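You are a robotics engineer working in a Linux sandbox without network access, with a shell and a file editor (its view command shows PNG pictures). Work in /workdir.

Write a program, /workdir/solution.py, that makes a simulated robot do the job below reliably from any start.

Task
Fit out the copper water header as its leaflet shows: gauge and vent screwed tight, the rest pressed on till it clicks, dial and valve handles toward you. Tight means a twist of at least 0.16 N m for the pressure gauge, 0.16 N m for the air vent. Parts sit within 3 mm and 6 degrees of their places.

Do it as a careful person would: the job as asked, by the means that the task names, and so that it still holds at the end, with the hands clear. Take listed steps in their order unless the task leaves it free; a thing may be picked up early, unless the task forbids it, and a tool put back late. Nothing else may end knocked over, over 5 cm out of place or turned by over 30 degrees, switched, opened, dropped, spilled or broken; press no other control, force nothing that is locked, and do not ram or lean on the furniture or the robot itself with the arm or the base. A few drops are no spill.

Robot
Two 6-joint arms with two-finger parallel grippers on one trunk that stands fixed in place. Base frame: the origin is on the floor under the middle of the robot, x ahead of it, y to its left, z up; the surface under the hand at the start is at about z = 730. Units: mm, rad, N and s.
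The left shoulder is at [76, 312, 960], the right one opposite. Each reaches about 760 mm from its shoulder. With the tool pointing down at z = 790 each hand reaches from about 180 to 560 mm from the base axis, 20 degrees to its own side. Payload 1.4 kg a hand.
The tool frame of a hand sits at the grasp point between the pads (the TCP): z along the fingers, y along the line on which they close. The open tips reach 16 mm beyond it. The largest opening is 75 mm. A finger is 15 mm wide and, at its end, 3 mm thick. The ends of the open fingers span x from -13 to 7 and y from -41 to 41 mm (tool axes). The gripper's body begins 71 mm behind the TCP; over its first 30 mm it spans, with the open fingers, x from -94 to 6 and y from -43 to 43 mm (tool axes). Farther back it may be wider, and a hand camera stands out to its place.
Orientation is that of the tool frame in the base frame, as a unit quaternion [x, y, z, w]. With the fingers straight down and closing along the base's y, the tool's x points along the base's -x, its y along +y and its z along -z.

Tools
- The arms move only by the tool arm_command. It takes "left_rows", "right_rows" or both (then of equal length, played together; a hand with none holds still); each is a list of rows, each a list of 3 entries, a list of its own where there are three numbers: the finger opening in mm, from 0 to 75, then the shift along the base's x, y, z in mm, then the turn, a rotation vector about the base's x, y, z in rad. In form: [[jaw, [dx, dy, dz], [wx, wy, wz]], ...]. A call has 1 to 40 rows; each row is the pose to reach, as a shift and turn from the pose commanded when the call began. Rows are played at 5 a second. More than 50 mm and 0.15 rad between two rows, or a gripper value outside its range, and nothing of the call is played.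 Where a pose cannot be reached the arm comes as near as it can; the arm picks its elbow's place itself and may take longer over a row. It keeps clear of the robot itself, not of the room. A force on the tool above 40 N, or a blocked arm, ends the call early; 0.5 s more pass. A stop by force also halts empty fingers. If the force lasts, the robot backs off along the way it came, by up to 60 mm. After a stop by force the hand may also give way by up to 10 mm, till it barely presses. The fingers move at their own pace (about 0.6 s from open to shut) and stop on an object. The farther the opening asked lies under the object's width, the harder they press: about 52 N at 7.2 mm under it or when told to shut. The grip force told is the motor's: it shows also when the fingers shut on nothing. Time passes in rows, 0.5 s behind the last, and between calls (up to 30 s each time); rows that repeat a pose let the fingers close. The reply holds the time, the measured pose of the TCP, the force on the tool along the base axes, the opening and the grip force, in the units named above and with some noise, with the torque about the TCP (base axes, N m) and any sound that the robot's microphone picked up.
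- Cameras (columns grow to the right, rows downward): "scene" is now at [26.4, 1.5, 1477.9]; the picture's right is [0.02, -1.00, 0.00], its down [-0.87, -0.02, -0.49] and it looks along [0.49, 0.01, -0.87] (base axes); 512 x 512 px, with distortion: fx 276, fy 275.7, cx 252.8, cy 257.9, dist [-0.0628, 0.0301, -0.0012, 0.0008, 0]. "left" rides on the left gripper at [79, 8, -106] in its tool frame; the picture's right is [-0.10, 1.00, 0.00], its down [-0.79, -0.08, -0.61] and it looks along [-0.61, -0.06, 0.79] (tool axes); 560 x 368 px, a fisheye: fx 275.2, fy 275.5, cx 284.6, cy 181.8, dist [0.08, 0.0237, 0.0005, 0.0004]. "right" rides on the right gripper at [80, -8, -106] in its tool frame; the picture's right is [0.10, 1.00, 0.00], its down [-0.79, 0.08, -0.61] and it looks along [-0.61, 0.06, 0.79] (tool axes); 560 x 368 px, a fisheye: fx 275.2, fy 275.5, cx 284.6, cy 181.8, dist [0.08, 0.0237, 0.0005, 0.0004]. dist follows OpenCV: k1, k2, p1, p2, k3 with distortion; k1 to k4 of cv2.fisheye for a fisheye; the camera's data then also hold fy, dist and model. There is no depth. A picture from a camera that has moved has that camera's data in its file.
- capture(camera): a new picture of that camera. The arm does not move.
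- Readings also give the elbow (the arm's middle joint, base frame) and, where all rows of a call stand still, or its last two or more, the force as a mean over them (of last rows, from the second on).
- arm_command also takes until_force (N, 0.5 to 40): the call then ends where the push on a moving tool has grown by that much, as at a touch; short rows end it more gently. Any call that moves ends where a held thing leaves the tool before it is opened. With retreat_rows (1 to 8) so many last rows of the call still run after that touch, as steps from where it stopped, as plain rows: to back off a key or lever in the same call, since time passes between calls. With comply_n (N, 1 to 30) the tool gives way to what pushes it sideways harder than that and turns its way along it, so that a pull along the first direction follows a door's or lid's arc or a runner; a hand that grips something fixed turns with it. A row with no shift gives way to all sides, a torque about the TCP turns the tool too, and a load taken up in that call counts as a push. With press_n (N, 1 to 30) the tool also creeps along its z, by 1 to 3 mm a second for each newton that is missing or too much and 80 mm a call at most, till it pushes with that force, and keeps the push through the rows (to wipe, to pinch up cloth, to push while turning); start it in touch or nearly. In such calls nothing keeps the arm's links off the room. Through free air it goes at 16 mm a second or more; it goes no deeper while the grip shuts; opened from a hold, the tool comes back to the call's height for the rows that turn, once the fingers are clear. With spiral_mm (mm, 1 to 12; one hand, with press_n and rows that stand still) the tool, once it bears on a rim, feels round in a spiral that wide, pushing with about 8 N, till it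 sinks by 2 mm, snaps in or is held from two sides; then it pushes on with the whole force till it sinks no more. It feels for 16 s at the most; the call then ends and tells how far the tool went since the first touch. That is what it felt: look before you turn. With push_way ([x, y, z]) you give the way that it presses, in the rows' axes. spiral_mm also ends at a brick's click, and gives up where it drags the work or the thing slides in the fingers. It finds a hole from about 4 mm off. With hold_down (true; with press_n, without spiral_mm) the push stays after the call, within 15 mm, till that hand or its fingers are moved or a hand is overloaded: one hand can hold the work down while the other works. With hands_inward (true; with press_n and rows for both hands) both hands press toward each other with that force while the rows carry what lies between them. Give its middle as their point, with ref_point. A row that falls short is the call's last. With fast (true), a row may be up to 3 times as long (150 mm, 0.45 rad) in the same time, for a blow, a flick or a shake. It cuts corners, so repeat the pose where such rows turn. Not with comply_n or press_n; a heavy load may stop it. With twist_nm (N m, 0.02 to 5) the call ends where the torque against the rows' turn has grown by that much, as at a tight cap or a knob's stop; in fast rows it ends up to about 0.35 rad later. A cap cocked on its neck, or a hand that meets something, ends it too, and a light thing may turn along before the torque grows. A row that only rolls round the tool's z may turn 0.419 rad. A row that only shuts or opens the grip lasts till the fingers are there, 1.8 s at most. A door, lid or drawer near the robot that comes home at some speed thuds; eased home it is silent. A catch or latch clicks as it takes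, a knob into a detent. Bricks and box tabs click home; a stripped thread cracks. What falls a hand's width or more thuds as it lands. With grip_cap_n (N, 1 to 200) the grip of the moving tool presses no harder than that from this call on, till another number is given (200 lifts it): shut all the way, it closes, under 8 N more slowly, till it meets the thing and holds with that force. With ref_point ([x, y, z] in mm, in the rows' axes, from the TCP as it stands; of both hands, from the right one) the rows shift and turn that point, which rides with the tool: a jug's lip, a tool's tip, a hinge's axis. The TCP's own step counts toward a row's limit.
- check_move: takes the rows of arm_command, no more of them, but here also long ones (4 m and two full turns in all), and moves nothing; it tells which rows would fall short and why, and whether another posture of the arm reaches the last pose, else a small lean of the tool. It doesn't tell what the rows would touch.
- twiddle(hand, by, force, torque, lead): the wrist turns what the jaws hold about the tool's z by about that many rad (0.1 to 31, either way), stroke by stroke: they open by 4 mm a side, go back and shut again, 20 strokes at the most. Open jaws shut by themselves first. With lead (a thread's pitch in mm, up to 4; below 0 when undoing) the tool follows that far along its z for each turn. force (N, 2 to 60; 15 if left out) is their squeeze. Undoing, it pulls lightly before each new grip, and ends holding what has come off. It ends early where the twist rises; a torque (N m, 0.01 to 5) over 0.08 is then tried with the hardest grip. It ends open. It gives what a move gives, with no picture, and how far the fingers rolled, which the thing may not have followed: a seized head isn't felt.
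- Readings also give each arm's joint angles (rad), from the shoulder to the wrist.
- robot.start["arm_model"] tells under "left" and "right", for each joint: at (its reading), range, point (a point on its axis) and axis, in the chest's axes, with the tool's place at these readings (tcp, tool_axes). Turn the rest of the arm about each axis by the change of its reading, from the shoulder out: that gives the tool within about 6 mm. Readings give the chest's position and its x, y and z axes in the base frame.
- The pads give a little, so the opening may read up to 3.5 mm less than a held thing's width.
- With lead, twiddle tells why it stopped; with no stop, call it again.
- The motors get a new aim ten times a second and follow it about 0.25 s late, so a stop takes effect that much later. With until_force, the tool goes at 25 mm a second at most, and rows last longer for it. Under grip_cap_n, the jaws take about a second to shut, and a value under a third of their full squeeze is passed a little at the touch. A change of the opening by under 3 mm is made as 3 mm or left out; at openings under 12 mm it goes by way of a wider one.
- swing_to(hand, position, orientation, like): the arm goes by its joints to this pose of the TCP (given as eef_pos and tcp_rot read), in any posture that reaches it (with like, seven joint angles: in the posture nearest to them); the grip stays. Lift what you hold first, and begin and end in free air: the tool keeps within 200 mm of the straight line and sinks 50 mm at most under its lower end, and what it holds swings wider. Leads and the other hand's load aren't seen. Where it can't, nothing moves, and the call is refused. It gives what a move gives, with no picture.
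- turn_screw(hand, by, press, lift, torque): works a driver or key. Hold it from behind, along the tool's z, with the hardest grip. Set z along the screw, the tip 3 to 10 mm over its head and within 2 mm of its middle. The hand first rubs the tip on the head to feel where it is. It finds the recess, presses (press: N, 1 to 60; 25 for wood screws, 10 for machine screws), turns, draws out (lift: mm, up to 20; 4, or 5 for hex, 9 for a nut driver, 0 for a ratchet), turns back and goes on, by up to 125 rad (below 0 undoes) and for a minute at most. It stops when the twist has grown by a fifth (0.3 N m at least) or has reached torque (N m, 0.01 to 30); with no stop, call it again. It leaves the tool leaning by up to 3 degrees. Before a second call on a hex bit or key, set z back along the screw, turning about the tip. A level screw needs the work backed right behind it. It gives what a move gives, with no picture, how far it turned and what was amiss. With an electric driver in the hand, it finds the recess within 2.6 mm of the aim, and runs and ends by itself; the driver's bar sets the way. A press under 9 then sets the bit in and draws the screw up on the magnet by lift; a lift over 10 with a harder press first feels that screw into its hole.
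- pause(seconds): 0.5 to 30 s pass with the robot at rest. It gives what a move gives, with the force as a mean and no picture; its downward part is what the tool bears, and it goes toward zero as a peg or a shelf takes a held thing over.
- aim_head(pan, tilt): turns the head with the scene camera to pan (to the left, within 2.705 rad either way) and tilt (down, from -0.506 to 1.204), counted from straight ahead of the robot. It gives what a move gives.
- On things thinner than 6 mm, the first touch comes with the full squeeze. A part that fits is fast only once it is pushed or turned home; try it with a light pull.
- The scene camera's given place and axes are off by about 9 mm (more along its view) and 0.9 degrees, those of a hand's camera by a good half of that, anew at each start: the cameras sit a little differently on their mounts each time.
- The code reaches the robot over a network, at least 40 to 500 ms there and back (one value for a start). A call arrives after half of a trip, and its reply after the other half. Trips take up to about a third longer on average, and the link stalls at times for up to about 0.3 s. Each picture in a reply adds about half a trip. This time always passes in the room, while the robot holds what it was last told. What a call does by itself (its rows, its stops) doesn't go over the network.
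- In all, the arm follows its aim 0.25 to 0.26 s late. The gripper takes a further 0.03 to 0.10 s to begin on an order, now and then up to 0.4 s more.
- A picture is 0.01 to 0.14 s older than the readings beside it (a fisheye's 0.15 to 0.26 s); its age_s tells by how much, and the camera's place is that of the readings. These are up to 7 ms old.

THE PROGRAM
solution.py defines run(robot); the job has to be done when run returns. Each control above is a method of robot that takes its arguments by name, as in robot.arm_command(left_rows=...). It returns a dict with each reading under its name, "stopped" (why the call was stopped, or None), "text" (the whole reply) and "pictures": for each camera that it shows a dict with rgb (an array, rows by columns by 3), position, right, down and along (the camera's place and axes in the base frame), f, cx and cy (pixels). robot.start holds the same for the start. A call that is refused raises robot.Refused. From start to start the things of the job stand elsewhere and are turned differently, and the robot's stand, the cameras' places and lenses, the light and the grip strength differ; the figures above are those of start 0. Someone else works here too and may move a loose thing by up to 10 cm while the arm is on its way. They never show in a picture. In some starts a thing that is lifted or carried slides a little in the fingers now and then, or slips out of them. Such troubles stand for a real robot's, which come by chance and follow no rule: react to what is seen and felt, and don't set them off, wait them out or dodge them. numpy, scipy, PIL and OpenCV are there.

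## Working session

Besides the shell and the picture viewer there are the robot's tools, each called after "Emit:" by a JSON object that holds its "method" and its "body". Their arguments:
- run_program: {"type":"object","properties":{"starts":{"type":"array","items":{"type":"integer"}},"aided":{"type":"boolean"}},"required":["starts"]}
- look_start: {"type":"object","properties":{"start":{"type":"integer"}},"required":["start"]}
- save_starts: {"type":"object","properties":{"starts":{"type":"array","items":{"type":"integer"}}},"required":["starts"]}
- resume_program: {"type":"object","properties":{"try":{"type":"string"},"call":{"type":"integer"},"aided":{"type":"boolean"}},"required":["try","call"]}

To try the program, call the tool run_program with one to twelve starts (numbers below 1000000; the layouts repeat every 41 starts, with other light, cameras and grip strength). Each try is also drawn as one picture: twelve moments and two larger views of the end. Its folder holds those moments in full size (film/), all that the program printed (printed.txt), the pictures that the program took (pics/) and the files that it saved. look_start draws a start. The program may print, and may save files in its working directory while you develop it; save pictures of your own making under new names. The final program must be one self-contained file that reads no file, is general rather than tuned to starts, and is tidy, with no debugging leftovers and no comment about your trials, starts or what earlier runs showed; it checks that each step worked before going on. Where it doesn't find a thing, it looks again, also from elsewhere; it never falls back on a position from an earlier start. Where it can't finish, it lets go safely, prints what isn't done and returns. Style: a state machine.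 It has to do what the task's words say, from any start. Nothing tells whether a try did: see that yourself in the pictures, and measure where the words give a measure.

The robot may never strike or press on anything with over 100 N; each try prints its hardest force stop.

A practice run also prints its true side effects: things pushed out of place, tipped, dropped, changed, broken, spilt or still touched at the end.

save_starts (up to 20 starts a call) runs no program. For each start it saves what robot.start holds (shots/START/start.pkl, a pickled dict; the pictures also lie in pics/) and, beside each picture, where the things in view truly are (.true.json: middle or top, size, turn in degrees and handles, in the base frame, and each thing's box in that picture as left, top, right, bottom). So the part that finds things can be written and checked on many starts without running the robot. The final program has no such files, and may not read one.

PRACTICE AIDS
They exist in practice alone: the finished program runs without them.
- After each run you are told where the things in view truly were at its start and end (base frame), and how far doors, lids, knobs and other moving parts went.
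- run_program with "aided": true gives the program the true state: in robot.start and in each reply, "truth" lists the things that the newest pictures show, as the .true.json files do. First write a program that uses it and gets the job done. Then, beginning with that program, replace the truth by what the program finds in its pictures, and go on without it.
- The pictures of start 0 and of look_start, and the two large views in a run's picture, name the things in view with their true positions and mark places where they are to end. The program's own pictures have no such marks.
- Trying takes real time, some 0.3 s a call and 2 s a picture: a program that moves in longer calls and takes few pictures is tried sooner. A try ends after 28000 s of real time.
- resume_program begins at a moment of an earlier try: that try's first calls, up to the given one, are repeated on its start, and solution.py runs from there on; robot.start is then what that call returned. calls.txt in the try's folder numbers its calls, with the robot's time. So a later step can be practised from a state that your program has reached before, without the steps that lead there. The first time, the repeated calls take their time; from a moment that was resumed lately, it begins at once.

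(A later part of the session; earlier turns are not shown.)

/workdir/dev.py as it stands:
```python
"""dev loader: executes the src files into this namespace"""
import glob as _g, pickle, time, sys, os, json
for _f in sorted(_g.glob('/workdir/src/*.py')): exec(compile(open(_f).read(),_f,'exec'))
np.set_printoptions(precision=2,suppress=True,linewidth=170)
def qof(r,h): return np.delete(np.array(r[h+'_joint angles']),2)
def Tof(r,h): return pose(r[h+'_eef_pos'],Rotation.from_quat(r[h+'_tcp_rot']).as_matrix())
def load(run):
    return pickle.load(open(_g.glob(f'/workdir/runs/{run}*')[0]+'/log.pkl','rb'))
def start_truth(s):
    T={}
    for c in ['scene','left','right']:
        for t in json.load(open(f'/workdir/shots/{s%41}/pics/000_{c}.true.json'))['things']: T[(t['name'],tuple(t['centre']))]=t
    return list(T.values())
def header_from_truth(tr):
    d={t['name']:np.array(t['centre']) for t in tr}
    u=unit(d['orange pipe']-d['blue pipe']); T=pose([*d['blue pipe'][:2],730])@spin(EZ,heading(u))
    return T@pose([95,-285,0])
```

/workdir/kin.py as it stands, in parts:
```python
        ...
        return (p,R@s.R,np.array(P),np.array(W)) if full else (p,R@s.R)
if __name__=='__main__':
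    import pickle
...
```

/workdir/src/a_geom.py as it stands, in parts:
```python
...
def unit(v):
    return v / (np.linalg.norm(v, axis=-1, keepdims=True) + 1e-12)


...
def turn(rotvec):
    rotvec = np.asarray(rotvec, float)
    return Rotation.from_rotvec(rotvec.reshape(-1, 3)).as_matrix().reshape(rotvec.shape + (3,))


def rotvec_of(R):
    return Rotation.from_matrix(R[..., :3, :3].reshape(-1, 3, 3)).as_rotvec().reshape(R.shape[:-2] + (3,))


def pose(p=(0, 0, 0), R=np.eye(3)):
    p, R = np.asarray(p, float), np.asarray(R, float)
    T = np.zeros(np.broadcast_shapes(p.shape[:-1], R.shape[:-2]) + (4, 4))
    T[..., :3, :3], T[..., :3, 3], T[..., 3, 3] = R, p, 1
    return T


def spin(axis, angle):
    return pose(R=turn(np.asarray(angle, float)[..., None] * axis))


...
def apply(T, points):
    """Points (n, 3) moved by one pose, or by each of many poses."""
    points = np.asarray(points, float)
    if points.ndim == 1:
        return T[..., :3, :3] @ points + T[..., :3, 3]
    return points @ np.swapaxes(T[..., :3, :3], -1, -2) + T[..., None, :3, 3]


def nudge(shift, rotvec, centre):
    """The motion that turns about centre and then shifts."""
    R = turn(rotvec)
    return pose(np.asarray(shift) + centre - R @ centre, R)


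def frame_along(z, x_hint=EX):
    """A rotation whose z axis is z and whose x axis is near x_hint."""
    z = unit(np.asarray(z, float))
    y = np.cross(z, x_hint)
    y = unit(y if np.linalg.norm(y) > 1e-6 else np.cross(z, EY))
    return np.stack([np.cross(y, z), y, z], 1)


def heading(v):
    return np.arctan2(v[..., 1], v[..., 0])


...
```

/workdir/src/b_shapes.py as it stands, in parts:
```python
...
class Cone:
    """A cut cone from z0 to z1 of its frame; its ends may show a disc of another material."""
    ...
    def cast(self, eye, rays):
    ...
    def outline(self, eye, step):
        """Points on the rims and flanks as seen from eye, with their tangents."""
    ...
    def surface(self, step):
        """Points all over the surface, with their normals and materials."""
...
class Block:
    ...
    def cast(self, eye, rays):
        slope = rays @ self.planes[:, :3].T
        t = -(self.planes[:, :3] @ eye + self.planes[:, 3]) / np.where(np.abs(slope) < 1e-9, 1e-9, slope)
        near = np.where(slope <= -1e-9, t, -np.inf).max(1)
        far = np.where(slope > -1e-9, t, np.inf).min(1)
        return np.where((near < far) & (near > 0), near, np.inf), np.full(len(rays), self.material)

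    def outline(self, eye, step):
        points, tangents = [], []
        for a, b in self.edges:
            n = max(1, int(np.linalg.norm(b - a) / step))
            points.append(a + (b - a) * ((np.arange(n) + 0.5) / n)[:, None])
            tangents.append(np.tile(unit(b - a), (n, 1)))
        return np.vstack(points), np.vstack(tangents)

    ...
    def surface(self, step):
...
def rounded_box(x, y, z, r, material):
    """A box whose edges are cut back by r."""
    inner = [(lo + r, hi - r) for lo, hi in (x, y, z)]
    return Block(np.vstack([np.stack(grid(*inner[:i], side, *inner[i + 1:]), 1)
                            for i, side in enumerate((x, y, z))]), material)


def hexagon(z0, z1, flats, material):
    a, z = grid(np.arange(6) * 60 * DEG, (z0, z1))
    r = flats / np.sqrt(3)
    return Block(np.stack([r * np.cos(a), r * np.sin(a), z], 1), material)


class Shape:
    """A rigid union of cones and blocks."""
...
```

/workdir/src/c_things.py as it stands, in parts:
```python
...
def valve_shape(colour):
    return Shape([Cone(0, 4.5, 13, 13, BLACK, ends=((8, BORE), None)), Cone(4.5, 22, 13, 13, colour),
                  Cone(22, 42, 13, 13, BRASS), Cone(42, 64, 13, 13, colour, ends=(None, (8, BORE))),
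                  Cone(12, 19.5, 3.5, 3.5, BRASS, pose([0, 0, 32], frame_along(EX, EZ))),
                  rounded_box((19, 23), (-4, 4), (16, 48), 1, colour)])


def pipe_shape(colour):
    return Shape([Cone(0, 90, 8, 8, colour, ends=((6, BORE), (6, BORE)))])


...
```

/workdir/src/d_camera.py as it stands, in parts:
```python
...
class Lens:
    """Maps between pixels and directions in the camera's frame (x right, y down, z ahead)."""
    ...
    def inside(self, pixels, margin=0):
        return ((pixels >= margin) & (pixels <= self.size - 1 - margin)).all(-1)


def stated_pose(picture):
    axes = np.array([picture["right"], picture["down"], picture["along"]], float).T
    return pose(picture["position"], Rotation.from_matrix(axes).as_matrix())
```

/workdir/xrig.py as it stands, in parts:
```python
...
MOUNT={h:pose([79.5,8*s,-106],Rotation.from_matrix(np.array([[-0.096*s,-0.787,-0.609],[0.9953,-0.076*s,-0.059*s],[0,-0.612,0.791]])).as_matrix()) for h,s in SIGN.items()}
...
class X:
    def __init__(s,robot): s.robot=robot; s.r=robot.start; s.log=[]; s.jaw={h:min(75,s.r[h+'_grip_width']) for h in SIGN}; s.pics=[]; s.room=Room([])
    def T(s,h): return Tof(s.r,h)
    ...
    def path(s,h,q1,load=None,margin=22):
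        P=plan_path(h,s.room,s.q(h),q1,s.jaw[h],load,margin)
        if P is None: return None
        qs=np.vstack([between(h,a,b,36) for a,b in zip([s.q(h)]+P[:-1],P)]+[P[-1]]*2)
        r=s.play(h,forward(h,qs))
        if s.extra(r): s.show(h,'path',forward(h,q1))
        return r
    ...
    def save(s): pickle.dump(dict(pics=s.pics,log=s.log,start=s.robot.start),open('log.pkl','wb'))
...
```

```bash
cd /workdir; cat > src/f_fitting.py <<'E'
# --------------------------------------------------------------------------
# Fitting shapes to pictures
# --------------------------------------------------------------------------

def lookup(maps, pixels, channels):
    """Bilinear values of maps (rows, columns, channels) at pixels."""
    h, w = maps.shape[:2]
    u, v = np.clip(pixels[..., 0], 0, w - 1.001), np.clip(pixels[..., 1], 0, h - 1.001)
    i, j = v.astype(int), u.astype(int)
    a, b = v - i, u - j
    return ((1 - a) * ((1 - b) * maps[i, j, channels] + b * maps[i, j + 1, channels])
            + a * ((1 - b) * maps[i + 1, j, channels] + b * maps[i + 1, j + 1, channels]))


class View:
    """A picture: each pixel's share of each material, and the pose of the camera that took it."""

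    def __init__(self, picture, shares, camera):
        self.lens, self.shares, self.camera = Lens(picture), shares, camera
        self._blurred = {}

    @property
    def eye(self):
        return self.camera[:3, 3]

    def pixels(self, points):
        return self.lens.pixels((points - self.eye) @ self.camera[:3, :3])

    def rays(self, pixels):
        return self.lens.rays(pixels) @ self.camera[:3, :3].T

    def on_level(self, pixels, z):
        rays = self.rays(pixels)
        return self.eye + rays * ((z - self.eye[2]) / np.minimum(rays[..., 2:], -1e-3))

    def votes(self, blur):
        """For each material, how much each pixel speaks for (+) or against (-) it; the robot hides."""
        if blur not in self._blurred:
            votes = self.shares - 0.4 * (1 - self.shares[..., ROBOT:ROBOT + 1])
            votes = cv2.GaussianBlur(votes, (0, 0), blur) if blur else votes
            self._blurred[blur] = np.pad(votes, ((1, 1), (1, 1), (0, 0)))
        return self._blurred[blur]

    def match(self, shape, poses, step, blur=0, hidden=None):
        """For many poses of a shape, the sum of the votes over the pixels that it would cover."""
        points, normals, materials = shape.surface(step)
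        T = (inv(self.camera) @ poses).astype(np.float32)
        p, n = apply(T, points).astype(np.float32), normals.astype(np.float32) @ np.swapaxes(T[:, :3, :3], 1, 2)
        d2 = (p * p).sum(-1)
        area = np.maximum(-(p * n).sum(-1), 0) * d2 ** -1.5 * (step * self.lens.focal[0]) ** 2
        at = np.clip(np.rint(self.lens.pixels(p)).astype(int) + 1, 0, self.lens.size + 1)
        votes = self.votes(blur)[at[..., 1], at[..., 0], materials]
        if hidden is not None:
            votes = np.where(d2 > hidden[at[..., 1], at[..., 0]] ** 2, np.minimum(votes, 0) * 0.1, votes)
        return (area * votes).sum(1)

    def render(self, scene, stride=1, window=None):
        """Pixels, and the depth, material and index of what the scene shows there."""
        low, high = window if window is not None else ((0, 0), self.lens.size)
        pixels = np.stack(np.meshgrid(np.arange(low[0], high[0], stride), np.arange(low[1], high[1], stride)), -1)
        seen = cast(scene, self.eye, self.rays(pixels.reshape(-1, 2)))
        return (pixels, *(a.reshape(pixels.shape[:2]) for a in seen))

    def depths(self, scene):
        """How far behind the scene's surface a point has to lie to be hidden, for match."""
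        depth = np.minimum(self.render(scene, 2)[1], 1e5).astype(np.float32) + 8
        depth = np.repeat(np.repeat(depth, 2, 0), 2, 1)[:self.lens.size[1], :self.lens.size[0]]
        return np.pad(depth, 1, constant_values=1e5)

    def agreement(self, scene, index):
        """The share of a thing's visible pixels that show its material, and their number."""
        shape, T = scene[index]
        px = self.pixels(apply(T, shape.surface(6)[0]))
        low, high = np.maximum(px.min(0) - 4, 0).astype(int), np.minimum(px.max(0) + 5, self.lens.size).astype(int)
        if (high <= low).any():
            return 0.0, 0.0
        stride = 1 + int((high - low).max() / 130)
        pixels, _, material, hit = self.render(scene, stride, (low, high))
        shares = self.shares[pixels[hit == index][:, 1], pixels[hit == index][:, 0]]
        count = (1 - shares[:, ROBOT]).sum()
        return shares[np.arange(len(shares)), material[hit == index]].sum() / (count + 1e-6), count * stride ** 2

    def contour(self, scene, moving):
        """Where the moving things' materials should change: points, pixels, normals and the materials across."""
        points, tangents = [], []
        for shape, T in (scene[i] for i in moving):
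            eye = apply(inv(T), self.eye)
            pixel = np.linalg.norm(shape.centres - eye, axis=1).mean() / self.lens.focal[0]
            p, t = shape.outline(eye, (2 + shape.radius / 150) * pixel)
            points.append(apply(T, p))
            tangents.append(t @ T[:3, :3].T)
        points, tangents = np.vstack(points), np.vstack(tangents)
        keep = self.lens.inside(self.pixels(points), 4)
        points, tangents = points[keep], tangents[keep]
        far = np.linalg.norm(points - self.eye, axis=1)
        keep = cast(scene, self.eye, unit(points - self.eye))[0] > far - 1.5
        points, tangents = points[keep], tangents[keep]
        pixels = self.pixels(points)
        normals = unit(self.pixels(points + 0.2 * tangents) - pixels)[:, ::-1] * [1, -1]
        across = pixels[:, None] + normals[:, None] * self.ACROSS[:, None]
        labels = cast(scene, self.eye, self.rays(across.reshape(-1, 2)))[1].reshape(len(points), len(self.ACROSS))
        keep = labels[:, 2] != labels[:, 3]
        return points[keep], pixels[keep], normals[keep], labels[keep]

    ACROSS = np.array([-2.5, -1.5, -0.4, 0.4, 1.5, 2.5])

    def edges(self, scene, moving, reach):
        """Contour points with how far along their normals the picture has that edge, and how surely."""
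        points, pixels, normals, labels = self.contour(scene, moving)
        steps = np.arange(-reach - 2.5, reach + 3)
        line = pixels[:, None] + normals[:, None] * steps[:, None]
        free = 1 - lookup(self.shares, line, ROBOT)
        own = np.where(labels[:, 2] >= 0, labels[:, 2], labels[:, 3])

        def share(label):
            value = lookup(self.shares, line, np.where(label >= 0, label, own)[:, None])
            return np.where(label[:, None] >= 0, value, np.clip(free - value, 0, 1))

        profile = [share(labels[:, k]) for k in range(6)]
        shifts = np.arange(-reach, reach + 1)
        both = [sum(profile[k][:, k:k + len(shifts)] for k in half) / 3 for half in ((0, 1, 2), (3, 4, 5))]
        score = both[0] * both[1] * self.lens.inside(line[:, 2:2 + len(shifts)], 2)
        best = np.argmax(score * np.exp(-0.5 * (shifts / (1.2 * reach)) ** 2), 1)
        rows = np.arange(len(points))
        near = rows[:, None], best[:, None] + np.arange(1, 5)
        before, after = profile[2][near], profile[3][near]
        thick = (labels[:, 1] == labels[:, 2]) & (labels[:, 3] == labels[:, 4])
        ramp = before / (before + after + 1e-6)
        offset = shifts[best] + np.where(thick, ramp.sum(1) - 2, ramp[:, 1:3].sum(1) - 1)
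        sure = np.clip(2 * score[rows, best] - 0.5, 0, 1) * np.where(thick, 1, 0.4)
        return points, normals, offset, sure


def refine(views, scene, moving, centre, prior, reaches=(6, 4, 3, 2, 2), anchor=None):
    """The motion that lays the moving things' contours on the pictures' edges, and its information.

    Motions are [shift, turn about centre]; prior is their information about anchor (or no motion)."""
    scene, total = list(scene), np.eye(4)
    information, anchor = prior, np.eye(4) if anchor is None else anchor
    for reach in reaches:
        J, r, w = [], [], []
        for view in views:
            points, normals, offset, sure = view.edges(scene, moving, reach)
            slope = np.stack([((view.pixels(points + 0.1 * e) - view.pixels(points)) * normals).sum(1) / 0.1
                              for e in np.eye(3)], 1)
            J.append(np.hstack([slope, np.cross(points - centre, slope)]))
            r.append(offset)
            w.append(sure)
        J, r, w = np.vstack(J), np.concatenate(r), np.concatenate(w)
        off = total @ inv(anchor)
        off = np.concatenate([apply(off, centre) - centre, rotvec_of(off)])
        step = np.zeros(6)
        for scale in (reach, reach / 2, max(reach / 4, 0.7), max(reach / 6, 0.5)):
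            weight = w / (1 + ((r - J @ step) / scale) ** 2) ** 2
            information = (J.T * weight) @ J + prior
            step = np.linalg.solve(information, (J.T * weight) @ r - prior @ off)
        motion = nudge(step[:3], step[3:], centre)
        total = motion @ total
        for i in moving:
            scene[i] = (scene[i][0], motion @ scene[i][1])
    return total, information


def stiffness(shift, turn_):
    """The information of a prior with these standard deviations."""
    return np.diag(1 / np.concatenate([np.broadcast_to(shift, 3), np.broadcast_to(turn_, 3)]) ** 2)


def climb(score, spread, count=160, rounds=5, start=None, seed=0):
    """Cross-entropy search: the parameters with the highest score(parameters, round), and that score."""
    rng, spread = np.random.default_rng(seed), np.asarray(spread, float)
    best = mean = np.zeros(len(spread)) if start is None else np.asarray(start, float)
    shape = np.diag(spread)
    for k in range(rounds):
        tries = np.vstack([best, mean, mean + rng.normal(size=(count, len(spread))) @ shape.T])
        values = score(tries, k)
        elite = tries[np.argsort(-values)[:max(8, count // 10)]]
        best, mean = elite[0], elite.mean(0)
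        shape = np.linalg.cholesky(0.8 * np.cov(elite.T) + 0.2 * shape @ shape.T + 1e-12 * np.eye(len(spread)))
    return best, values.max()
E
cat > boot.py <<'E'
from xrig import *
from PIL import Image,ImageDraw
def hsv_shares(rgb):
    f=cv2.GaussianBlur(rgb,(0,0),0.7).astype(np.float32)/255
    hsv=cv2.cvtColor(f,cv2.COLOR_RGB2HSV);h,s,v=hsv[...,0],hsv[...,1],hsv[...,2]
    wood=(h>20)&(h<55)&(s>.15)&(s<.65)&(v>.35)
    m=np.median(f[wood],0) if wood.sum()>3000 else np.array([.7,.6,.42])
    g=np.array([.70,.60,.42])/m; f=np.clip(f*(g/g.mean()*g.mean()**.5).astype(np.float32),0,1)
    hsv=cv2.cvtColor(f,cv2.COLOR_RGB2HSV);h,s,v=hsv[...,0],hsv[...,1],hsv[...,2]
    S=np.zeros(rgb.shape[:2]+(MATERIALS,),np.float32)
    cu=(h>12)&(h<32)&(s>.52)&(v>.15); S[...,COPPER]=S[...,ORANGE]=cu
    S[...,BRASS]=(h>=35)&(h<55)&(s>.74)&(v>.25)
    S[...,RED]=((h<=12)|(h>340))&(s>.5)&(v>.15); S[...,BLUE]=(h>195)&(h<245)&(s>.45)&(v>.2)
    dark=(v<.3)&(s<.45)|(v<.12); S[...,BLACK]=dark*.7; S[...,BORE]=(v<.3)*.7;S[...,ROBOT]=dark*.3
    S[...,WHITE]=S[...,PAPER]=S[...,DIAL]=(s<.2)&(v>.45)
    S[...,WOOD]=wood
    return cv2.GaussianBlur(S,(0,0),0.6)
def raw_edges(self,scene,moving,reach):
    points,pixels,normals,labels=self.contour(scene,moving)
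    st=np.arange(-reach-2,reach+2.01,.25); line=pixels[:,None]+normals[:,None]*st[:,None]
    tang=normals[:,::-1]*[1,-1]
    if not len(points): return points,normals,np.zeros(0),np.zeros(0)
    c=sum(cv2.remap(self.rgb,*(line+tang[:,None]*k).astype(np.float32).transpose(2,0,1).copy(),cv2.INTER_CUBIC,borderMode=cv2.BORDER_REPLICATE) for k in(-.7,0,.7))/3
    n=len(st); d=c[:,n//2+6:n//2+11].mean(1)-c[:,n//2-10:n//2-5].mean(1); mag=np.linalg.norm(d,axis=1)
    pr=(c*unit(d)[:,None]).sum(-1); g=(pr[:,6:]-pr[:,:-6])[:,5:-5]; s2=st[8:-8]
    b=np.clip(np.argmax(g*np.exp(-.5*(s2/(1.5*reach))**2),1),1,len(s2)-2); r=np.arange(len(b))
    a0,a1,a2=g[r,b-1],g[r,b],g[r,b+1]; den=a0-2*a1+a2
    off=s2[b]+.25*np.clip(.5*(a0-a2)/np.where(den<-1e-6,den,-1e9),-1,1)
    thick=(labels[:,1]==labels[:,2])&(labels[:,3]==labels[:,4])
    w=np.clip((a1-8)/25,0,1)*(b>1)*(b<len(s2)-2)*thick
    if self.shares is not None: w=w*(lookup(self.shares,line[:,::4],ROBOT).max(1)<.5)
    return points,normals,off,w
class RawView(View):
    def __init__(s,p,shares,camera): super().__init__(p,shares,camera); s.rgb=p['rgb'].astype(np.float32)
    edges=raw_edges
COL=dict(red=RED,blue=BLUE,white=WHITE,orange=ORANGE)
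def shape_of(n):
    w=n.split()
    return valve_shape(COL[w[0]]) if w[1]=='valve' else pipe_shape(COL[w[0]]) if w[1]=='pipe' else dict(cap=cap_shape,vent=vent_shape,gauge=gauge_shape)[w[1]]()
def is_part(t): return t['name'].split()[-1] in('valve','pipe','cap','vent','gauge')
def part_poses(t):
    """the poses that fit a truth entry (yaw = heading of its local x)"""
    k=t['name'].split()[-1]; c=np.array(t['centre']); sz=np.array(t['size'])
    mid=[0,-5,32] if k=='valve' else [0,0,sz[2]/2]
    Fix=spin(EZ,-np.pi/2)   # my x (handle, dial) = its -y
    out=[]
    if t['tilt']==0: Rs=[spin(EZ,t['yaw']*DEG)]
    else:
        Rs=[]; zr=t['foot_top_z'][1]-t['foot_top_z'][0]
        ro=np.arange(0,360,1.)*DEG; R=spin(EY,t['tilt']*DEG)@spin(EZ,ro)
        ext=np.abs(R[:,2,:3])@sz; e=np.abs(ext-zr)
        for i in range(360):
            if e[i]<1.6 and e[i]<=e[i-1] and e[i]<e[(i+1)%360]: Rs.append(spin(EZ,t['yaw']*DEG-heading(R[i,:3,0]))@R[i])
    return [pose(c)@R@pose(-np.array(mid))@Fix for R in Rs]
def overlay(rgb,view,scene,s=2,moving=None,col=(0,255,0)):
    im=cv2.resize(rgb,None,fx=s,fy=s,interpolation=cv2.INTER_CUBIC)
    px=view.contour(scene,moving if moving is not None else range(len(scene)))[1]
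    q=np.rint((px+.5)*s-.5).astype(int); im[q[:,1],q[:,0]]=col; im[q[:,1],q[:,0]+1]=col
    return im
def montage(ims,cols,name='a',rot=True):
    ims=[i[::-1,::-1] if rot and i.shape[0]!=i.shape[1] else i for i in ims]
    w=max(i.shape[1] for i in ims);h=max(i.shape[0] for i in ims);M=np.zeros((h*((len(ims)+cols-1)//cols),w*cols,3),np.uint8)
    for k,i in enumerate(ims): M[k//cols*h:k//cols*h+i.shape[0],k%cols*w:k%cols*w+i.shape[1]]=i
    Image.fromarray(M).save(f'/workdir/v/{name}.png')
def coarse_camera(v,scene,centre,sp=(4,4,4,3*DEG,3*DEG,3*DEG),count=200,rounds=7):
    C0=v.camera; sp=np.array(sp)
    def sc(P,k):
        M=pose(P[:,:3]+centre)@pose(R=turn(P[:,3:]))@pose(-centre); Mi=inv(M)
        return sum(v.match(sh,Mi@T,7,[6,4,3,2,2,1,1,1][k]) for sh,T in scene)-8*((P/sp)**2).sum(1)
    b,val=climb(sc,sp,count,rounds); v.camera=nudge(b[:3],b[3:],centre)@C0
    return val
E
python3 - <<'E'
from boot import *
L=load('007_start0');H=header_from_truth(L['start']['truth']);tr=[t for t in start_truth(0) if is_part(t)]
for t in tr: print(t['name'],len(part_poses(t)),end=', ')
# choose among the pose candidates by score
views=[]
base=[(HEADER,H)]+[(shape_of(t['name']),part_poses(t)[0]) for t in tr if t['tilt']==0]
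t0=time.time()
for p in L['pics']:
    if p['cam']=='scene': continue
    C=stated_pose(p);v=View(p,hsv_shares(p['rgb']),C);v.p=p;v.tcp=(C@inv(MOUNT[p['cam']]))[:3,3]
    v.val=coarse_camera(v,base,v.tcp);views.append(v)
print(time.time()-t0)
scene=list(base)
for t in tr:
    if t['tilt']:
        sh=shape_of(t['name']);Ps=np.array(part_poses(t));s=sum(v.match(sh,Ps,3,2) for v in views);print(t['name'],s.round());scene.append((sh,Ps[np.argmax(s)]))
ims=[]
for v in views:
    coarse_camera(v,scene,v.tcp,(3,3,3,2*DEG,2*DEG,2*DEG))
    M,I=refine([v],scene,range(len(scene)),v.tcp,stiffness(8,5*DEG));v.camera=inv(M)@v.camera
    ims.append(overlay(v.p['rgb'],v,scene,1))
pickle.dump(([v.camera for v in views],[T for s,T in scene]),open('boot0.pkl','wb'))
montage(ims[::7],3)
E
```

```text
bash:  1642 Killed                     python3 - <<'E'
from boot import *
L=load('007_start0');H=header_from_truth(L['start']['truth']);tr=[t for t in start_truth(0) if is_part(t)]
for t in tr: print(t['name'],len(part_poses(t)),end=', ')
# choose among the pose candidates by score
views=[]
base=[(HEADER,H)]+[(shape_of(t['name']),part_poses(t)[0]) for t in tr if t['tilt']==0]
t0=time.time()
for p in L['pics']:
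    if p['cam']=='scene': continue
    C=stated_pose(p);v=View(p,hsv_shares(p['rgb']),C);v.p=p;v.tcp=(C@inv(MOUNT[p['cam']]))[:3,3]
    v.val=coarse_camera(v,base,v.tcp);views.append(v)
print(time.time()-t0)
scene=list(base)
for t in tr:
    if t['tilt']:
        sh=shape_of(t['name']);Ps=np.array(part_poses(t));s=sum(v.match(sh,Ps,3,2) for v in views);print(t['name'],s.round());scene.append((sh,Ps[np.argmax(s)]))
ims=[]
for v in views:
    coarse_camera(v,scene,v.tcp,(3,3,3,2*DEG,2*DEG,2*DEG))
    M,I=refine([v],scene,range(len(scene)),v.tcp,stiffness(8,5*DEG));v.camera=inv(M)@v.camera
    ims.append(overlay(v.p['rgb'],v,scene,1))
pickle.dump(([v.camera for v in views],[T for s,T in scene]),open('boot0.pkl','wb'))
montage(ims[::7],3)
E
```

View /workdir/v/a.png

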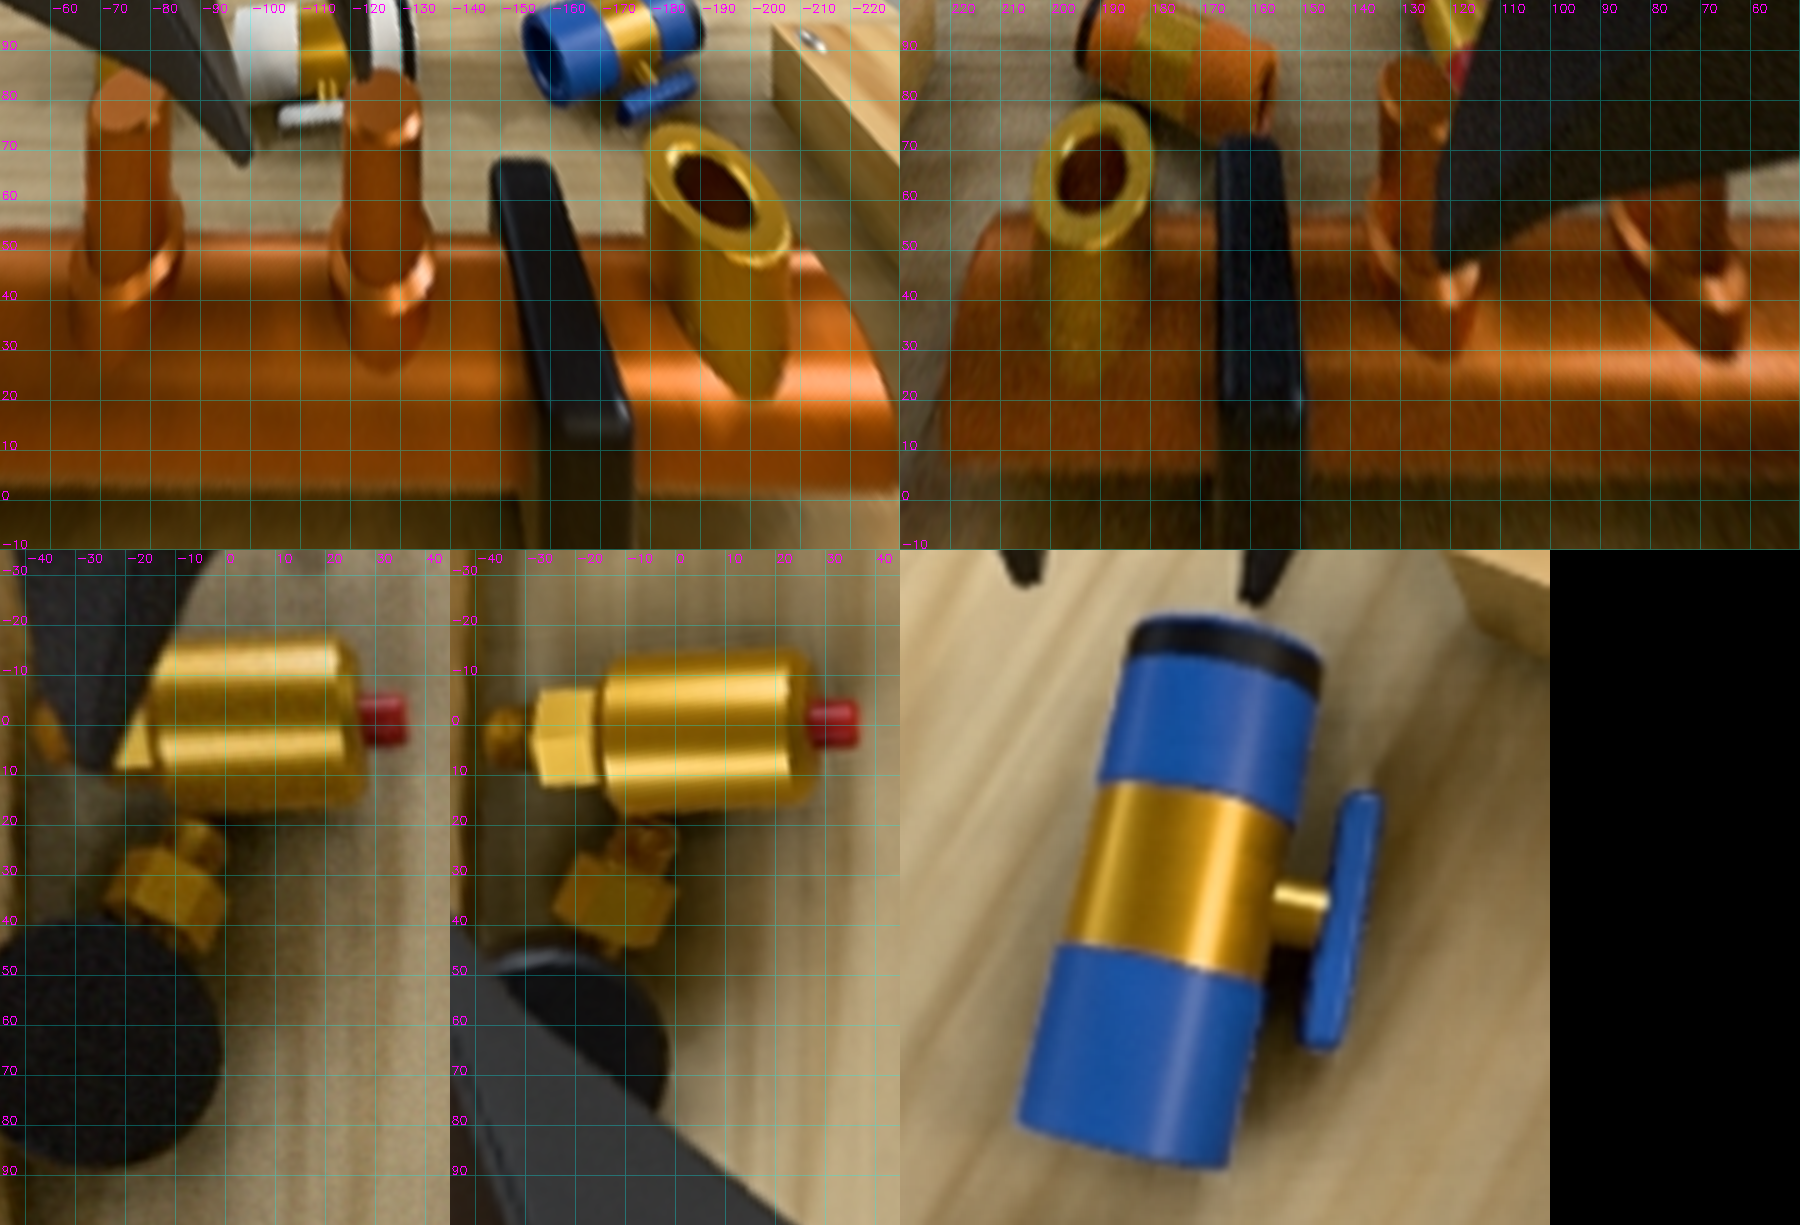

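```bash
cd /workdir; cat > boot0.py <<'E'
from boot import *
run,st=sys.argv[1],int(sys.argv[2])
L=load(run);H=header_from_truth(L['start']['truth']);tr=[t for t in start_truth(st) if is_part(t)]
pics=[p for p in L['pics'] if p['cam']!='scene']
base=[(HEADER,H)]+[(shape_of(t['name']),part_poses(t)[0]) for t in tr if t['tilt']==0]
names=['header']+[t['name'] for t in tr if t['tilt']==0]+[t['name'] for t in tr if t['tilt']]
cand=[(shape_of(t['name']),np.array(part_poses(t))) for t in tr if t['tilt']];S=[0]*len(cand)
cams=[];t0=time.time()
for p in pics:
    C=stated_pose(p);v=View(p,hsv_shares(p['rgb']),C);tcp=(C@inv(MOUNT[p['cam']]))[:3,3]
    coarse_camera(v,base,tcp);cams.append(v.camera)
    for i,(sh,Ps) in enumerate(cand): S[i]=S[i]+v.match(sh,Ps,3,2)
print(time.time()-t0,[s.round() for s in S])
scene=base+[(sh,Ps[np.argmax(s)]) for (sh,Ps),s in zip(cand,S)]
ims=[]
for i,p in enumerate(pics):
    v=View(p,hsv_shares(p['rgb']),cams[i]);tcp=(cams[i]@inv(MOUNT[p['cam']]))[:3,3]
    coarse_camera(v,scene,tcp,(3,3,3,2*DEG,2*DEG,2*DEG))
    M,I=refine([v],scene,range(len(scene)),tcp,stiffness(8,5*DEG));cams[i]=v.camera=inv(M)@v.camera
    if i%7==0: ims.append(overlay(p['rgb'],v,scene,1))
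pickle.dump((cams,names,[T for s,T in scene]),open(f'boot{st}.pkl','wb'))
montage(ims,3,f'boot{st}');print(time.time()-t0)
E
export OMP_NUM_THREADS=1 OPENBLAS_NUM_THREADS=1; python3 boot0.py 007_start0 0 & python3 boot0.py 007_start1 1; wait
```

```text
33.08358359336853 [array([-5210., -2639., -2488.,   812., -6870., -3802., -3632., -1512.]), array([-3846., -3313., -3308., -2120., -5360., -4429., -4319., -3628.]), array([-4501., -3066., -2965., -1911., -7165., -6159., -5987., -4097.]), array([ 2427.,  3993.,  4193.,  7165., -1322.,   681.,   708.,   482.]), array([ 33849.,  31178., -22268., -23345.]), array([10638.,  7034.,  9066.,  5185.])]
80.73177123069763
33.518173933029175 [array([-1970.,  -514.,  -383.,  1485., -3370., -2460., -2389., -1260.]), array([-12259., -11468., -11317.,  -8994., -11603., -10148., -10113.,  -9375.]), array([-3519.,  -238.,   -14.,  2615., -5234., -4710., -4632., -1192.]), array([3892., 5917., 5971., 8458., 4452., 5867., 6046., 9785.]), array([-15474., -18619., -18707., -22438., -22796., -19229., -19117., -15296.]), array([14488.,  7237., 12106.,  5674.])]
89.03853273391724
```

View /workdir/v/boot0.png

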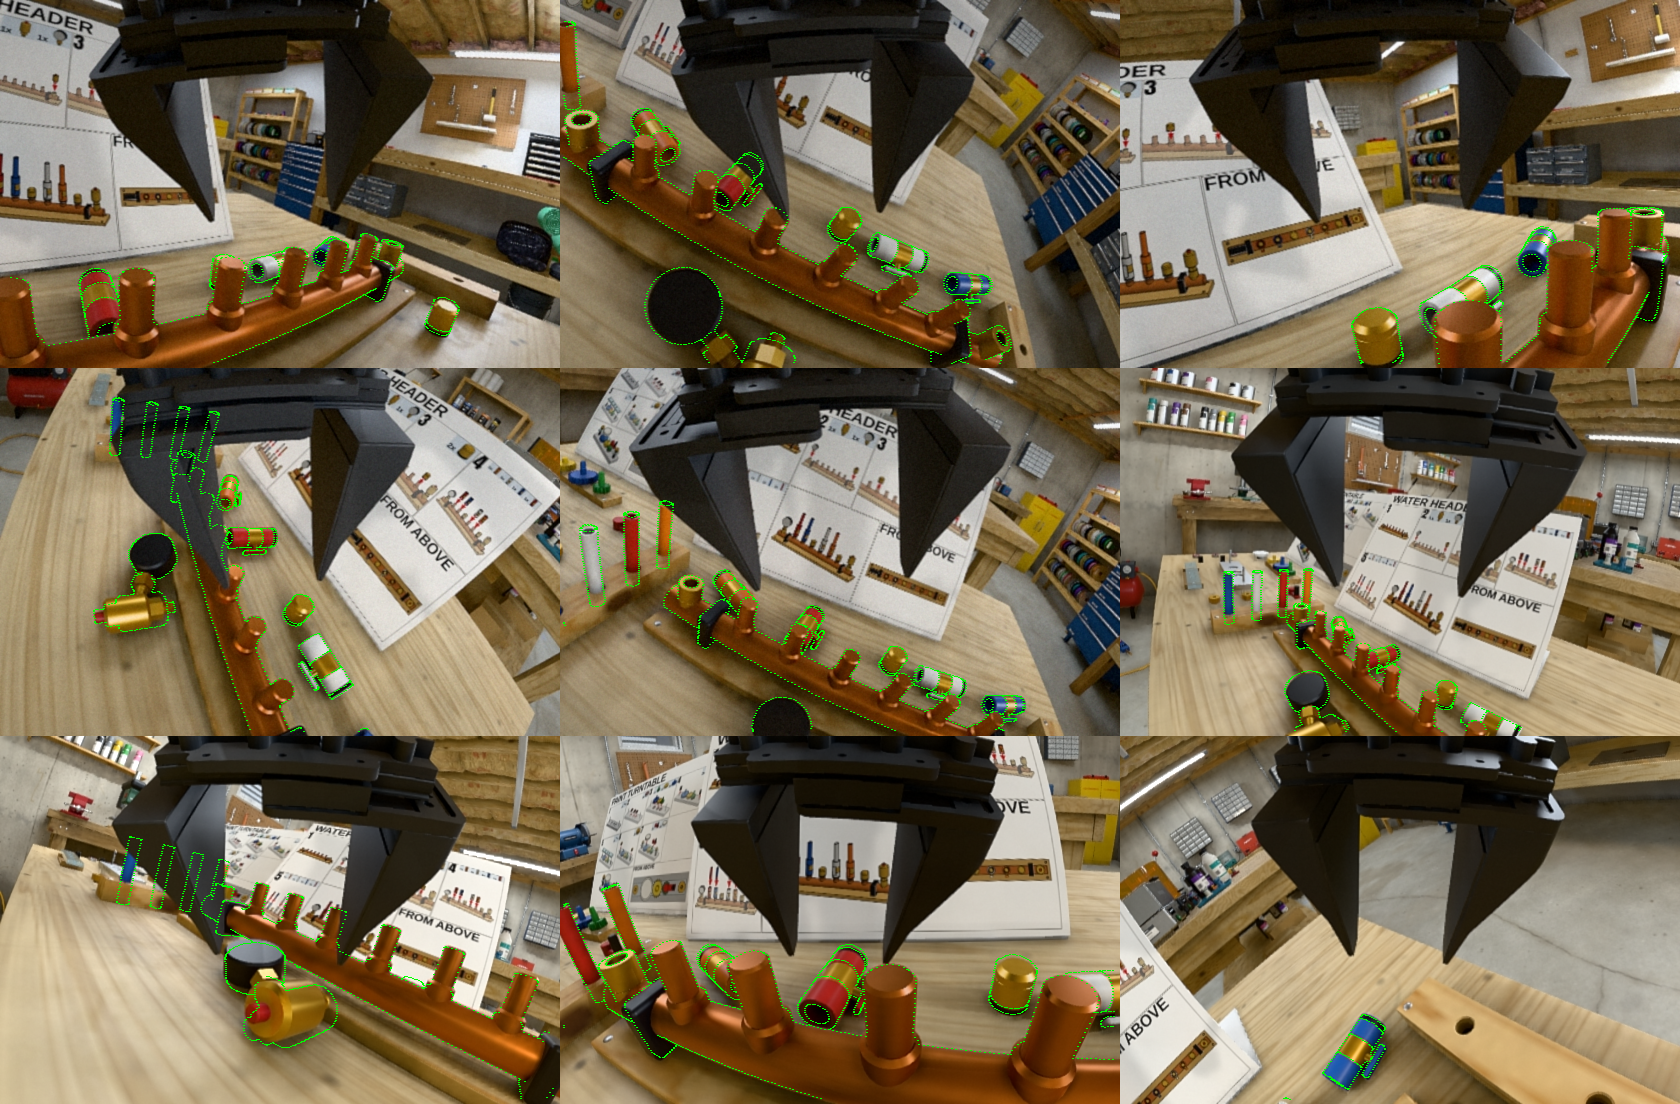

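```bash
cd /workdir; cat > bundle.py <<'E'
from boot import *
from scipy.spatial import cKDTree
D=dict(v_ring=4.5,v_rr=13,v_r=13,v_b0=22,v_b1=42,v_rb=13,v_top=64,v_bore=8,v_stem=3.5,v_l0=19,v_l1=23,v_lw=4,v_lz0=16,v_lz1=48,
 c_ring=4.5,c_rr=13,c_r=13,c_ch=27,c_rt=10,c_top=30,
 a_t=9,a_tr=6,a_h=20,a_af=19,a_c0=23,a_r0=13,a_c1=60,a_b1=64,a_r1=12,a_rr=5,a_r=16,
 g_t=9,g_tr=6,g_h=20,g_af=19,g_nr=5,g_r=24,g_w=11,g_ch=1.5,g_dr=21,
 s_top=80,s_r=7.5,s_ch=1,s_c=50,s_cr=10,p_z=32,p_r=14,p_l=212,k_top=64,k_r=12,k_b=7,k_y=190,cl_y=158,cl_w=6,cl_x=18,cl_z=50,b_z=11,i_r=8,i_b=6)
if os.path.exists('dims.pkl'): D.update(pickle.load(open('dims.pkl','rb')))
def mk(n,D):
    d=type('d',(),D);w=n.split();k=w[-1];col=COL.get(w[0])
    if k=='valve': return Shape([Cone(0,d.v_ring,d.v_rr,d.v_rr,BLACK,ends=((d.v_bore,BORE),None)),Cone(d.v_ring,d.v_b0,d.v_r,d.v_r,col),Cone(d.v_b0,d.v_b1,d.v_rb,d.v_rb,BRASS),Cone(d.v_b1,d.v_top,d.v_r,d.v_r,col,ends=(None,(d.v_bore,BORE))),Cone(12,d.v_l0+.5,d.v_stem,d.v_stem,BRASS,pose([0,0,32],frame_along(EX,EZ))),rounded_box((d.v_l0,d.v_l1),(-d.v_lw,d.v_lw),(d.v_lz0,d.v_lz1),1,col)])
    if k=='pipe': return Shape([Cone(0,90,d.i_r,d.i_r,col,ends=((d.i_b,BORE),(d.i_b,BORE)))])
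    if k=='cap': return Shape([Cone(0,d.c_ring,d.c_rr,d.c_rr,BLACK,ends=((8,BORE),None)),Cone(d.c_ring,d.c_ch,d.c_r,d.c_r,BRASS),Cone(d.c_ch,d.c_top,d.c_r,d.c_rt,BRASS)])
    if k=='vent': return Shape([Cone(0,d.a_t,d.a_tr,d.a_tr,BRASS),hexagon(d.a_t,d.a_h,d.a_af,BRASS),Cone(d.a_h,d.a_c0,d.a_r0,d.a_r,BRASS),Cone(d.a_c0,d.a_c1,d.a_r,d.a_r,BRASS),Cone(d.a_c1,d.a_b1,d.a_r,d.a_r1,BRASS),Cone(d.a_b1,72,d.a_rr,d.a_rr,RED)])
    if k=='gauge':
        F=pose([0,0,51],frame_along(EX,EZ));r,w,c=d.g_r,d.g_w,d.g_ch
        return Shape([Cone(0,d.g_t,d.g_tr,d.g_tr,BRASS),hexagon(d.g_t,d.g_h,d.g_af,BRASS),Cone(d.g_h,29,d.g_nr,d.g_nr,BRASS),Cone(-w,-w+c,r-c,r,BLACK,F),Cone(-w+c,w-c,r,r,BLACK,F),Cone(w-c,w,r,r-c,BLACK,F,(None,(d.g_dr,DIAL)))])
    s=[Cone(-d.p_l,d.p_l,d.p_r,d.p_r,COPPER,pose([0,0,d.p_z],frame_along(EY)))]
    for y in range(-125,126,50):
        F=pose([0,y,0]);r=d.s_r
        s+=[Cone(d.p_z+4,d.s_c-2,d.s_cr,d.s_cr,COPPER,F),Cone(d.s_c-2,d.s_c,d.s_cr,r,COPPER,F),Cone(d.s_c,d.s_top-d.s_ch,r,r,COPPER,F),Cone(d.s_top-d.s_ch,d.s_top,r,r-d.s_ch,COPPER,F)]
    for k in(1,-1): s+=[Cone(d.p_z+4,d.k_top,d.k_r,d.k_r,BRASS,pose([0,k*d.k_y,0]),(None,(d.k_b,BORE))),rounded_box((-d.cl_x,d.cl_x),(k*d.cl_y-d.cl_w,k*d.cl_y+d.cl_w),(d.b_z-1.5,d.cl_z),1.5,BLACK)]
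    return Shape(s)
PRE=dict(valve=['v'],pipe=['i'],cap=['c'],vent=['a'],gauge=['g'],header=['s','p','k','cl','b'])
if __name__=='__main__':
  keys=list(D);runs=[]
  for st in(0,1):
    L=load(f'007_start{st}');cams,names,Ts=pickle.load(open(f'boot{st}.pkl','rb'));pics=[p for p in L['pics'] if p['cam']!='scene']
    tr=[t for t in start_truth(st) if is_part(t)];tr=[None]+[t for t in tr if t['tilt']==0]+[t for t in tr if t['tilt']]
    for p in pics: p['rob']=(hsv_shares(p['rgb'])[...,ROBOT]>.2)
    runs.append(dict(pics=pics,cams=cams,names=names,Ts=Ts,tr=tr,st=st,H=header_from_truth(L['start']['truth'])))
  for reach in eval(sys.argv[1]):
    N=len(keys)+sum(6*(len(r['Ts'])+len(r['cams'])) for r in runs);A=np.zeros((N,N));b=np.zeros(N);o=len(keys);tot=[]
    for r in runs:
        shapes=[mk(n,D) for n in r['names']];r['o']=o;oc=o+6*len(shapes);r['oc']=oc;o=oc+6*len(r['cams'])
        alt={n:[(keys.index(k),mk(n,{**D,k:D[k]+.3})) for k in keys if k.split('_')[0] in PRE[n.split()[-1]]] for n in set(r['names'])}
        scene=list(zip(shapes,r['Ts']))+[(TIMBER,r['H'])];r['rms']=[]
        for ci,(p,C) in enumerate(zip(r['pics'],r['cams'])):
            v=RawView(p,None,C);h=p['cam'];w_=p['state'][h+'_grip_width'];tool=C@inv(MOUNT[h])
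            hand=cv2.morphologyEx(p['rob'].astype(np.uint8),cv2.MORPH_CLOSE,np.ones((5,5)));n,lab=cv2.connectedComponents(hand);hand=cv2.dilate((lab==lab[355,280]).astype(np.uint8),np.ones((7,7)))
            Js=[];rs=[];ws=[]
            for k,(sh,T) in enumerate(scene[:-1]):
                if not v.lens.inside(v.pixels(apply(T,sh.centres)),-10).any(): continue
                P,nm,off,w=v.edges(scene,[k],reach)
                if len(P)<10: continue
                px=v.pixels(P).astype(int);w=w*(hand[px[:,1],px[:,0]]==0);kp=w>.05;P,nm,off,w=P[kp],nm[kp],off[kp],w[kp]
                if len(P)<10: continue
                sl=np.stack([((v.pixels(P+.1*e)-v.pixels(P))*nm).sum(1)/.1 for e in np.eye(3)],1);J=np.zeros((len(P),N))
                J[:,r['o']+6*k:r['o']+6*k+6]=np.hstack([sl,np.cross(P-apply(T,sh.centre),sl)]);J[:,oc+6*ci:oc+6*ci+6]=-np.hstack([sl,np.cross(P-tool[:3,3],sl)])
                e=apply(inv(T),v.eye);Pl=apply(inv(T),P);outs=[s.outline(e,.5)[0] for s in sh.solids];own=np.array([cKDTree(q).query(Pl)[0] for q in outs])<.3
                own=own&(np.cumsum(own,0)==1)
                for ki,sh2 in alt[r['names'][k]]:
                    for si,(s1,s2) in enumerate(zip(sh.solids,sh2.solids)):
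                        if not own[si].any() or (abs(s1.radius-s2.radius)<1e-9 and np.allclose(s1.centre,s2.centre) and getattr(s1,'ends',0)==getattr(s2,'ends',0) and getattr(s1,'r0',0)==getattr(s2,'r0',0) and getattr(s1,'r1',0)==getattr(s2,'r1',0)): continue
                        q=s2.outline(e,.5)[0];d=q[cKDTree(q).query(Pl[own[si]])[1]]-Pl[own[si]];J[own[si],ki]=((d@T[:3,:3].T)*sl[own[si]]).sum(1)/.3
                w=w/(1+(off/max(.6,reach/2.5))**2)**2;u=np.flatnonzero(np.abs(J).sum(0));Ju=J[:,u];A[np.ix_(u,u)]+=(Ju.T*w)@Ju;b[u]+=(Ju.T*w)@off;rs.append(off);ws.append(w)
            r['rms'].append(np.median(np.abs(np.concatenate(rs))) if rs else 9);i=oc+6*ci;A[i:i+6,i:i+6]+=stiffness(3,1.5*DEG)
        for k,(t,T) in enumerate(zip(r['tr'],r['Ts'])):
            i=r['o']+6*k;A[i:i+6,i:i+6]+=stiffness(1,3*DEG)
            if t is None: A[i:i+6,i:i+6]+=stiffness([9,9,.001],[1e-6,1e-6,1]);continue
            c=apply(T,[5,0,32] if 'valve' in t['name'] else [0,0,t['size'][2]/2]);A[i:i+3,i:i+3]+=np.eye(3)*300;b[i:i+3]+=300*(t['centre']-c)
            if t['tilt']==0: A[i+3:i+6,i+3:i+6]+=np.eye(3)*1e9;A[i+2,i+2]+=1e6
        tot+=r['rms']
    A[:len(keys),:len(keys)]+=np.eye(len(keys))*20;x=np.linalg.solve(A,b)
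    for k,dx in zip(keys,x): D[k]=round(float(D[k]+np.clip(dx*1.3,-1,1)),2)
    for r in runs:
        for k,T in enumerate(r['Ts']): d=x[r['o']+6*k:][:6];r['Ts'][k]=nudge(d[:3],d[3:],apply(T,mk(r['names'][k],D).centre))@T
        for k,C in enumerate(r['cams']): d=x[r['oc']+6*k:][:6]*1.2;r['cams'][k]=nudge(d[:3],d[3:],(C@inv(MOUNT[r['pics'][k]['cam']]))[:3,3])@C
        pickle.dump((r['cams'],r['names'],r['Ts']),open(f'boot{r["st"]}.pkl','wb'));pickle.dump(r['rms'],open(f'rms{r["st"]}.pkl','wb'))
    print(reach,np.percentile(tot,[25,50,75,90]),flush=True);pickle.dump(D,open('dims.pkl','wb'))
  print(D);print([(r['Ts'][0][:3,3],heading(r['Ts'][0][:3,0])/DEG) for r in runs])
E
export OMP_NUM_THREADS=1 OPENBLAS_NUM_THREADS=1; time python3 bundle.py "[5,5,4,4,3,3,3,2,2,2]"
```

```text
5 [0.66 0.78 0.93 1.06]
5 [0.38 0.48 0.6  0.75]
4 [0.28 0.34 0.43 0.57]
4 [0.26 0.31 0.39 0.51]
3 [0.25 0.29 0.36 0.45]
3 [0.24 0.28 0.34 0.44]
3 [0.24 0.28 0.34 0.41]
2 [0.23 0.26 0.31 0.37]
2 [0.23 0.26 0.31 0.36]
2 [0.22 0.25 0.3  0.36]
{'v_ring': 5.13, 'v_rr': 12.82, 'v_r': 12.86, 'v_b0': 21.73, 'v_b1': 41.72, 'v_rb': 12.55, 'v_top': 62.98, 'v_bore': 8.13, 'v_stem': 2.87, 'v_l0': 18.13, 'v_l1': 22.83, 'v_lw': 1.07, 'v_lz0': 15.51, 'v_lz1': 47.53, 'c_ring': 4.96, 'c_rr': 13.06, 'c_r': 12.87, 'c_ch': 25.95, 'c_rt': 10.01, 'c_top': 29.24, 'a_t': 8.74, 'a_tr': 4.15, 'a_h': 20.03, 'a_af': 23.2, 'a_c0': 20.31, 'a_r0': 13.25, 'a_c1': 58.51, 'a_b1': 61.92, 'a_r1': 13.47, 'a_rr': 5.59, 'a_r': 15.77, 'g_t': 10.93, 'g_tr': 5.55, 'g_h': 23.28, 'g_af': 18.08, 'g_nr': 4.99, 'g_r': 23.76, 'g_w': 11.07, 'g_ch': 1.51, 'g_dr': 21.95, 's_top': 81.53, 's_r': 7.75, 's_ch': 1.07, 's_c': 54.46, 's_cr': 10.5, 'p_z': 33.4, 'p_r': 14.19, 'p_l': 213.52, 'k_top': 65.25, 'k_r': 11.86, 'k_b': 6.53, 'k_y': 190.0, 'cl_y':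 157.98, 'cl_w': 7.32, 'cl_x': 20.18, 'cl_z': 49.88, 'b_z': 13.87, 'i_r': 7.68, 'i_b': 5.71}
[(array([510.14, -19.97, 730.  ]), np.float64(0.0709320350150993)), (array([ 559.95, -119.95,  730.  ]), np.float64(-0.017111957578909702))]
real	2m34.528s
user	2m33.750s
sys	0m1.429s
```

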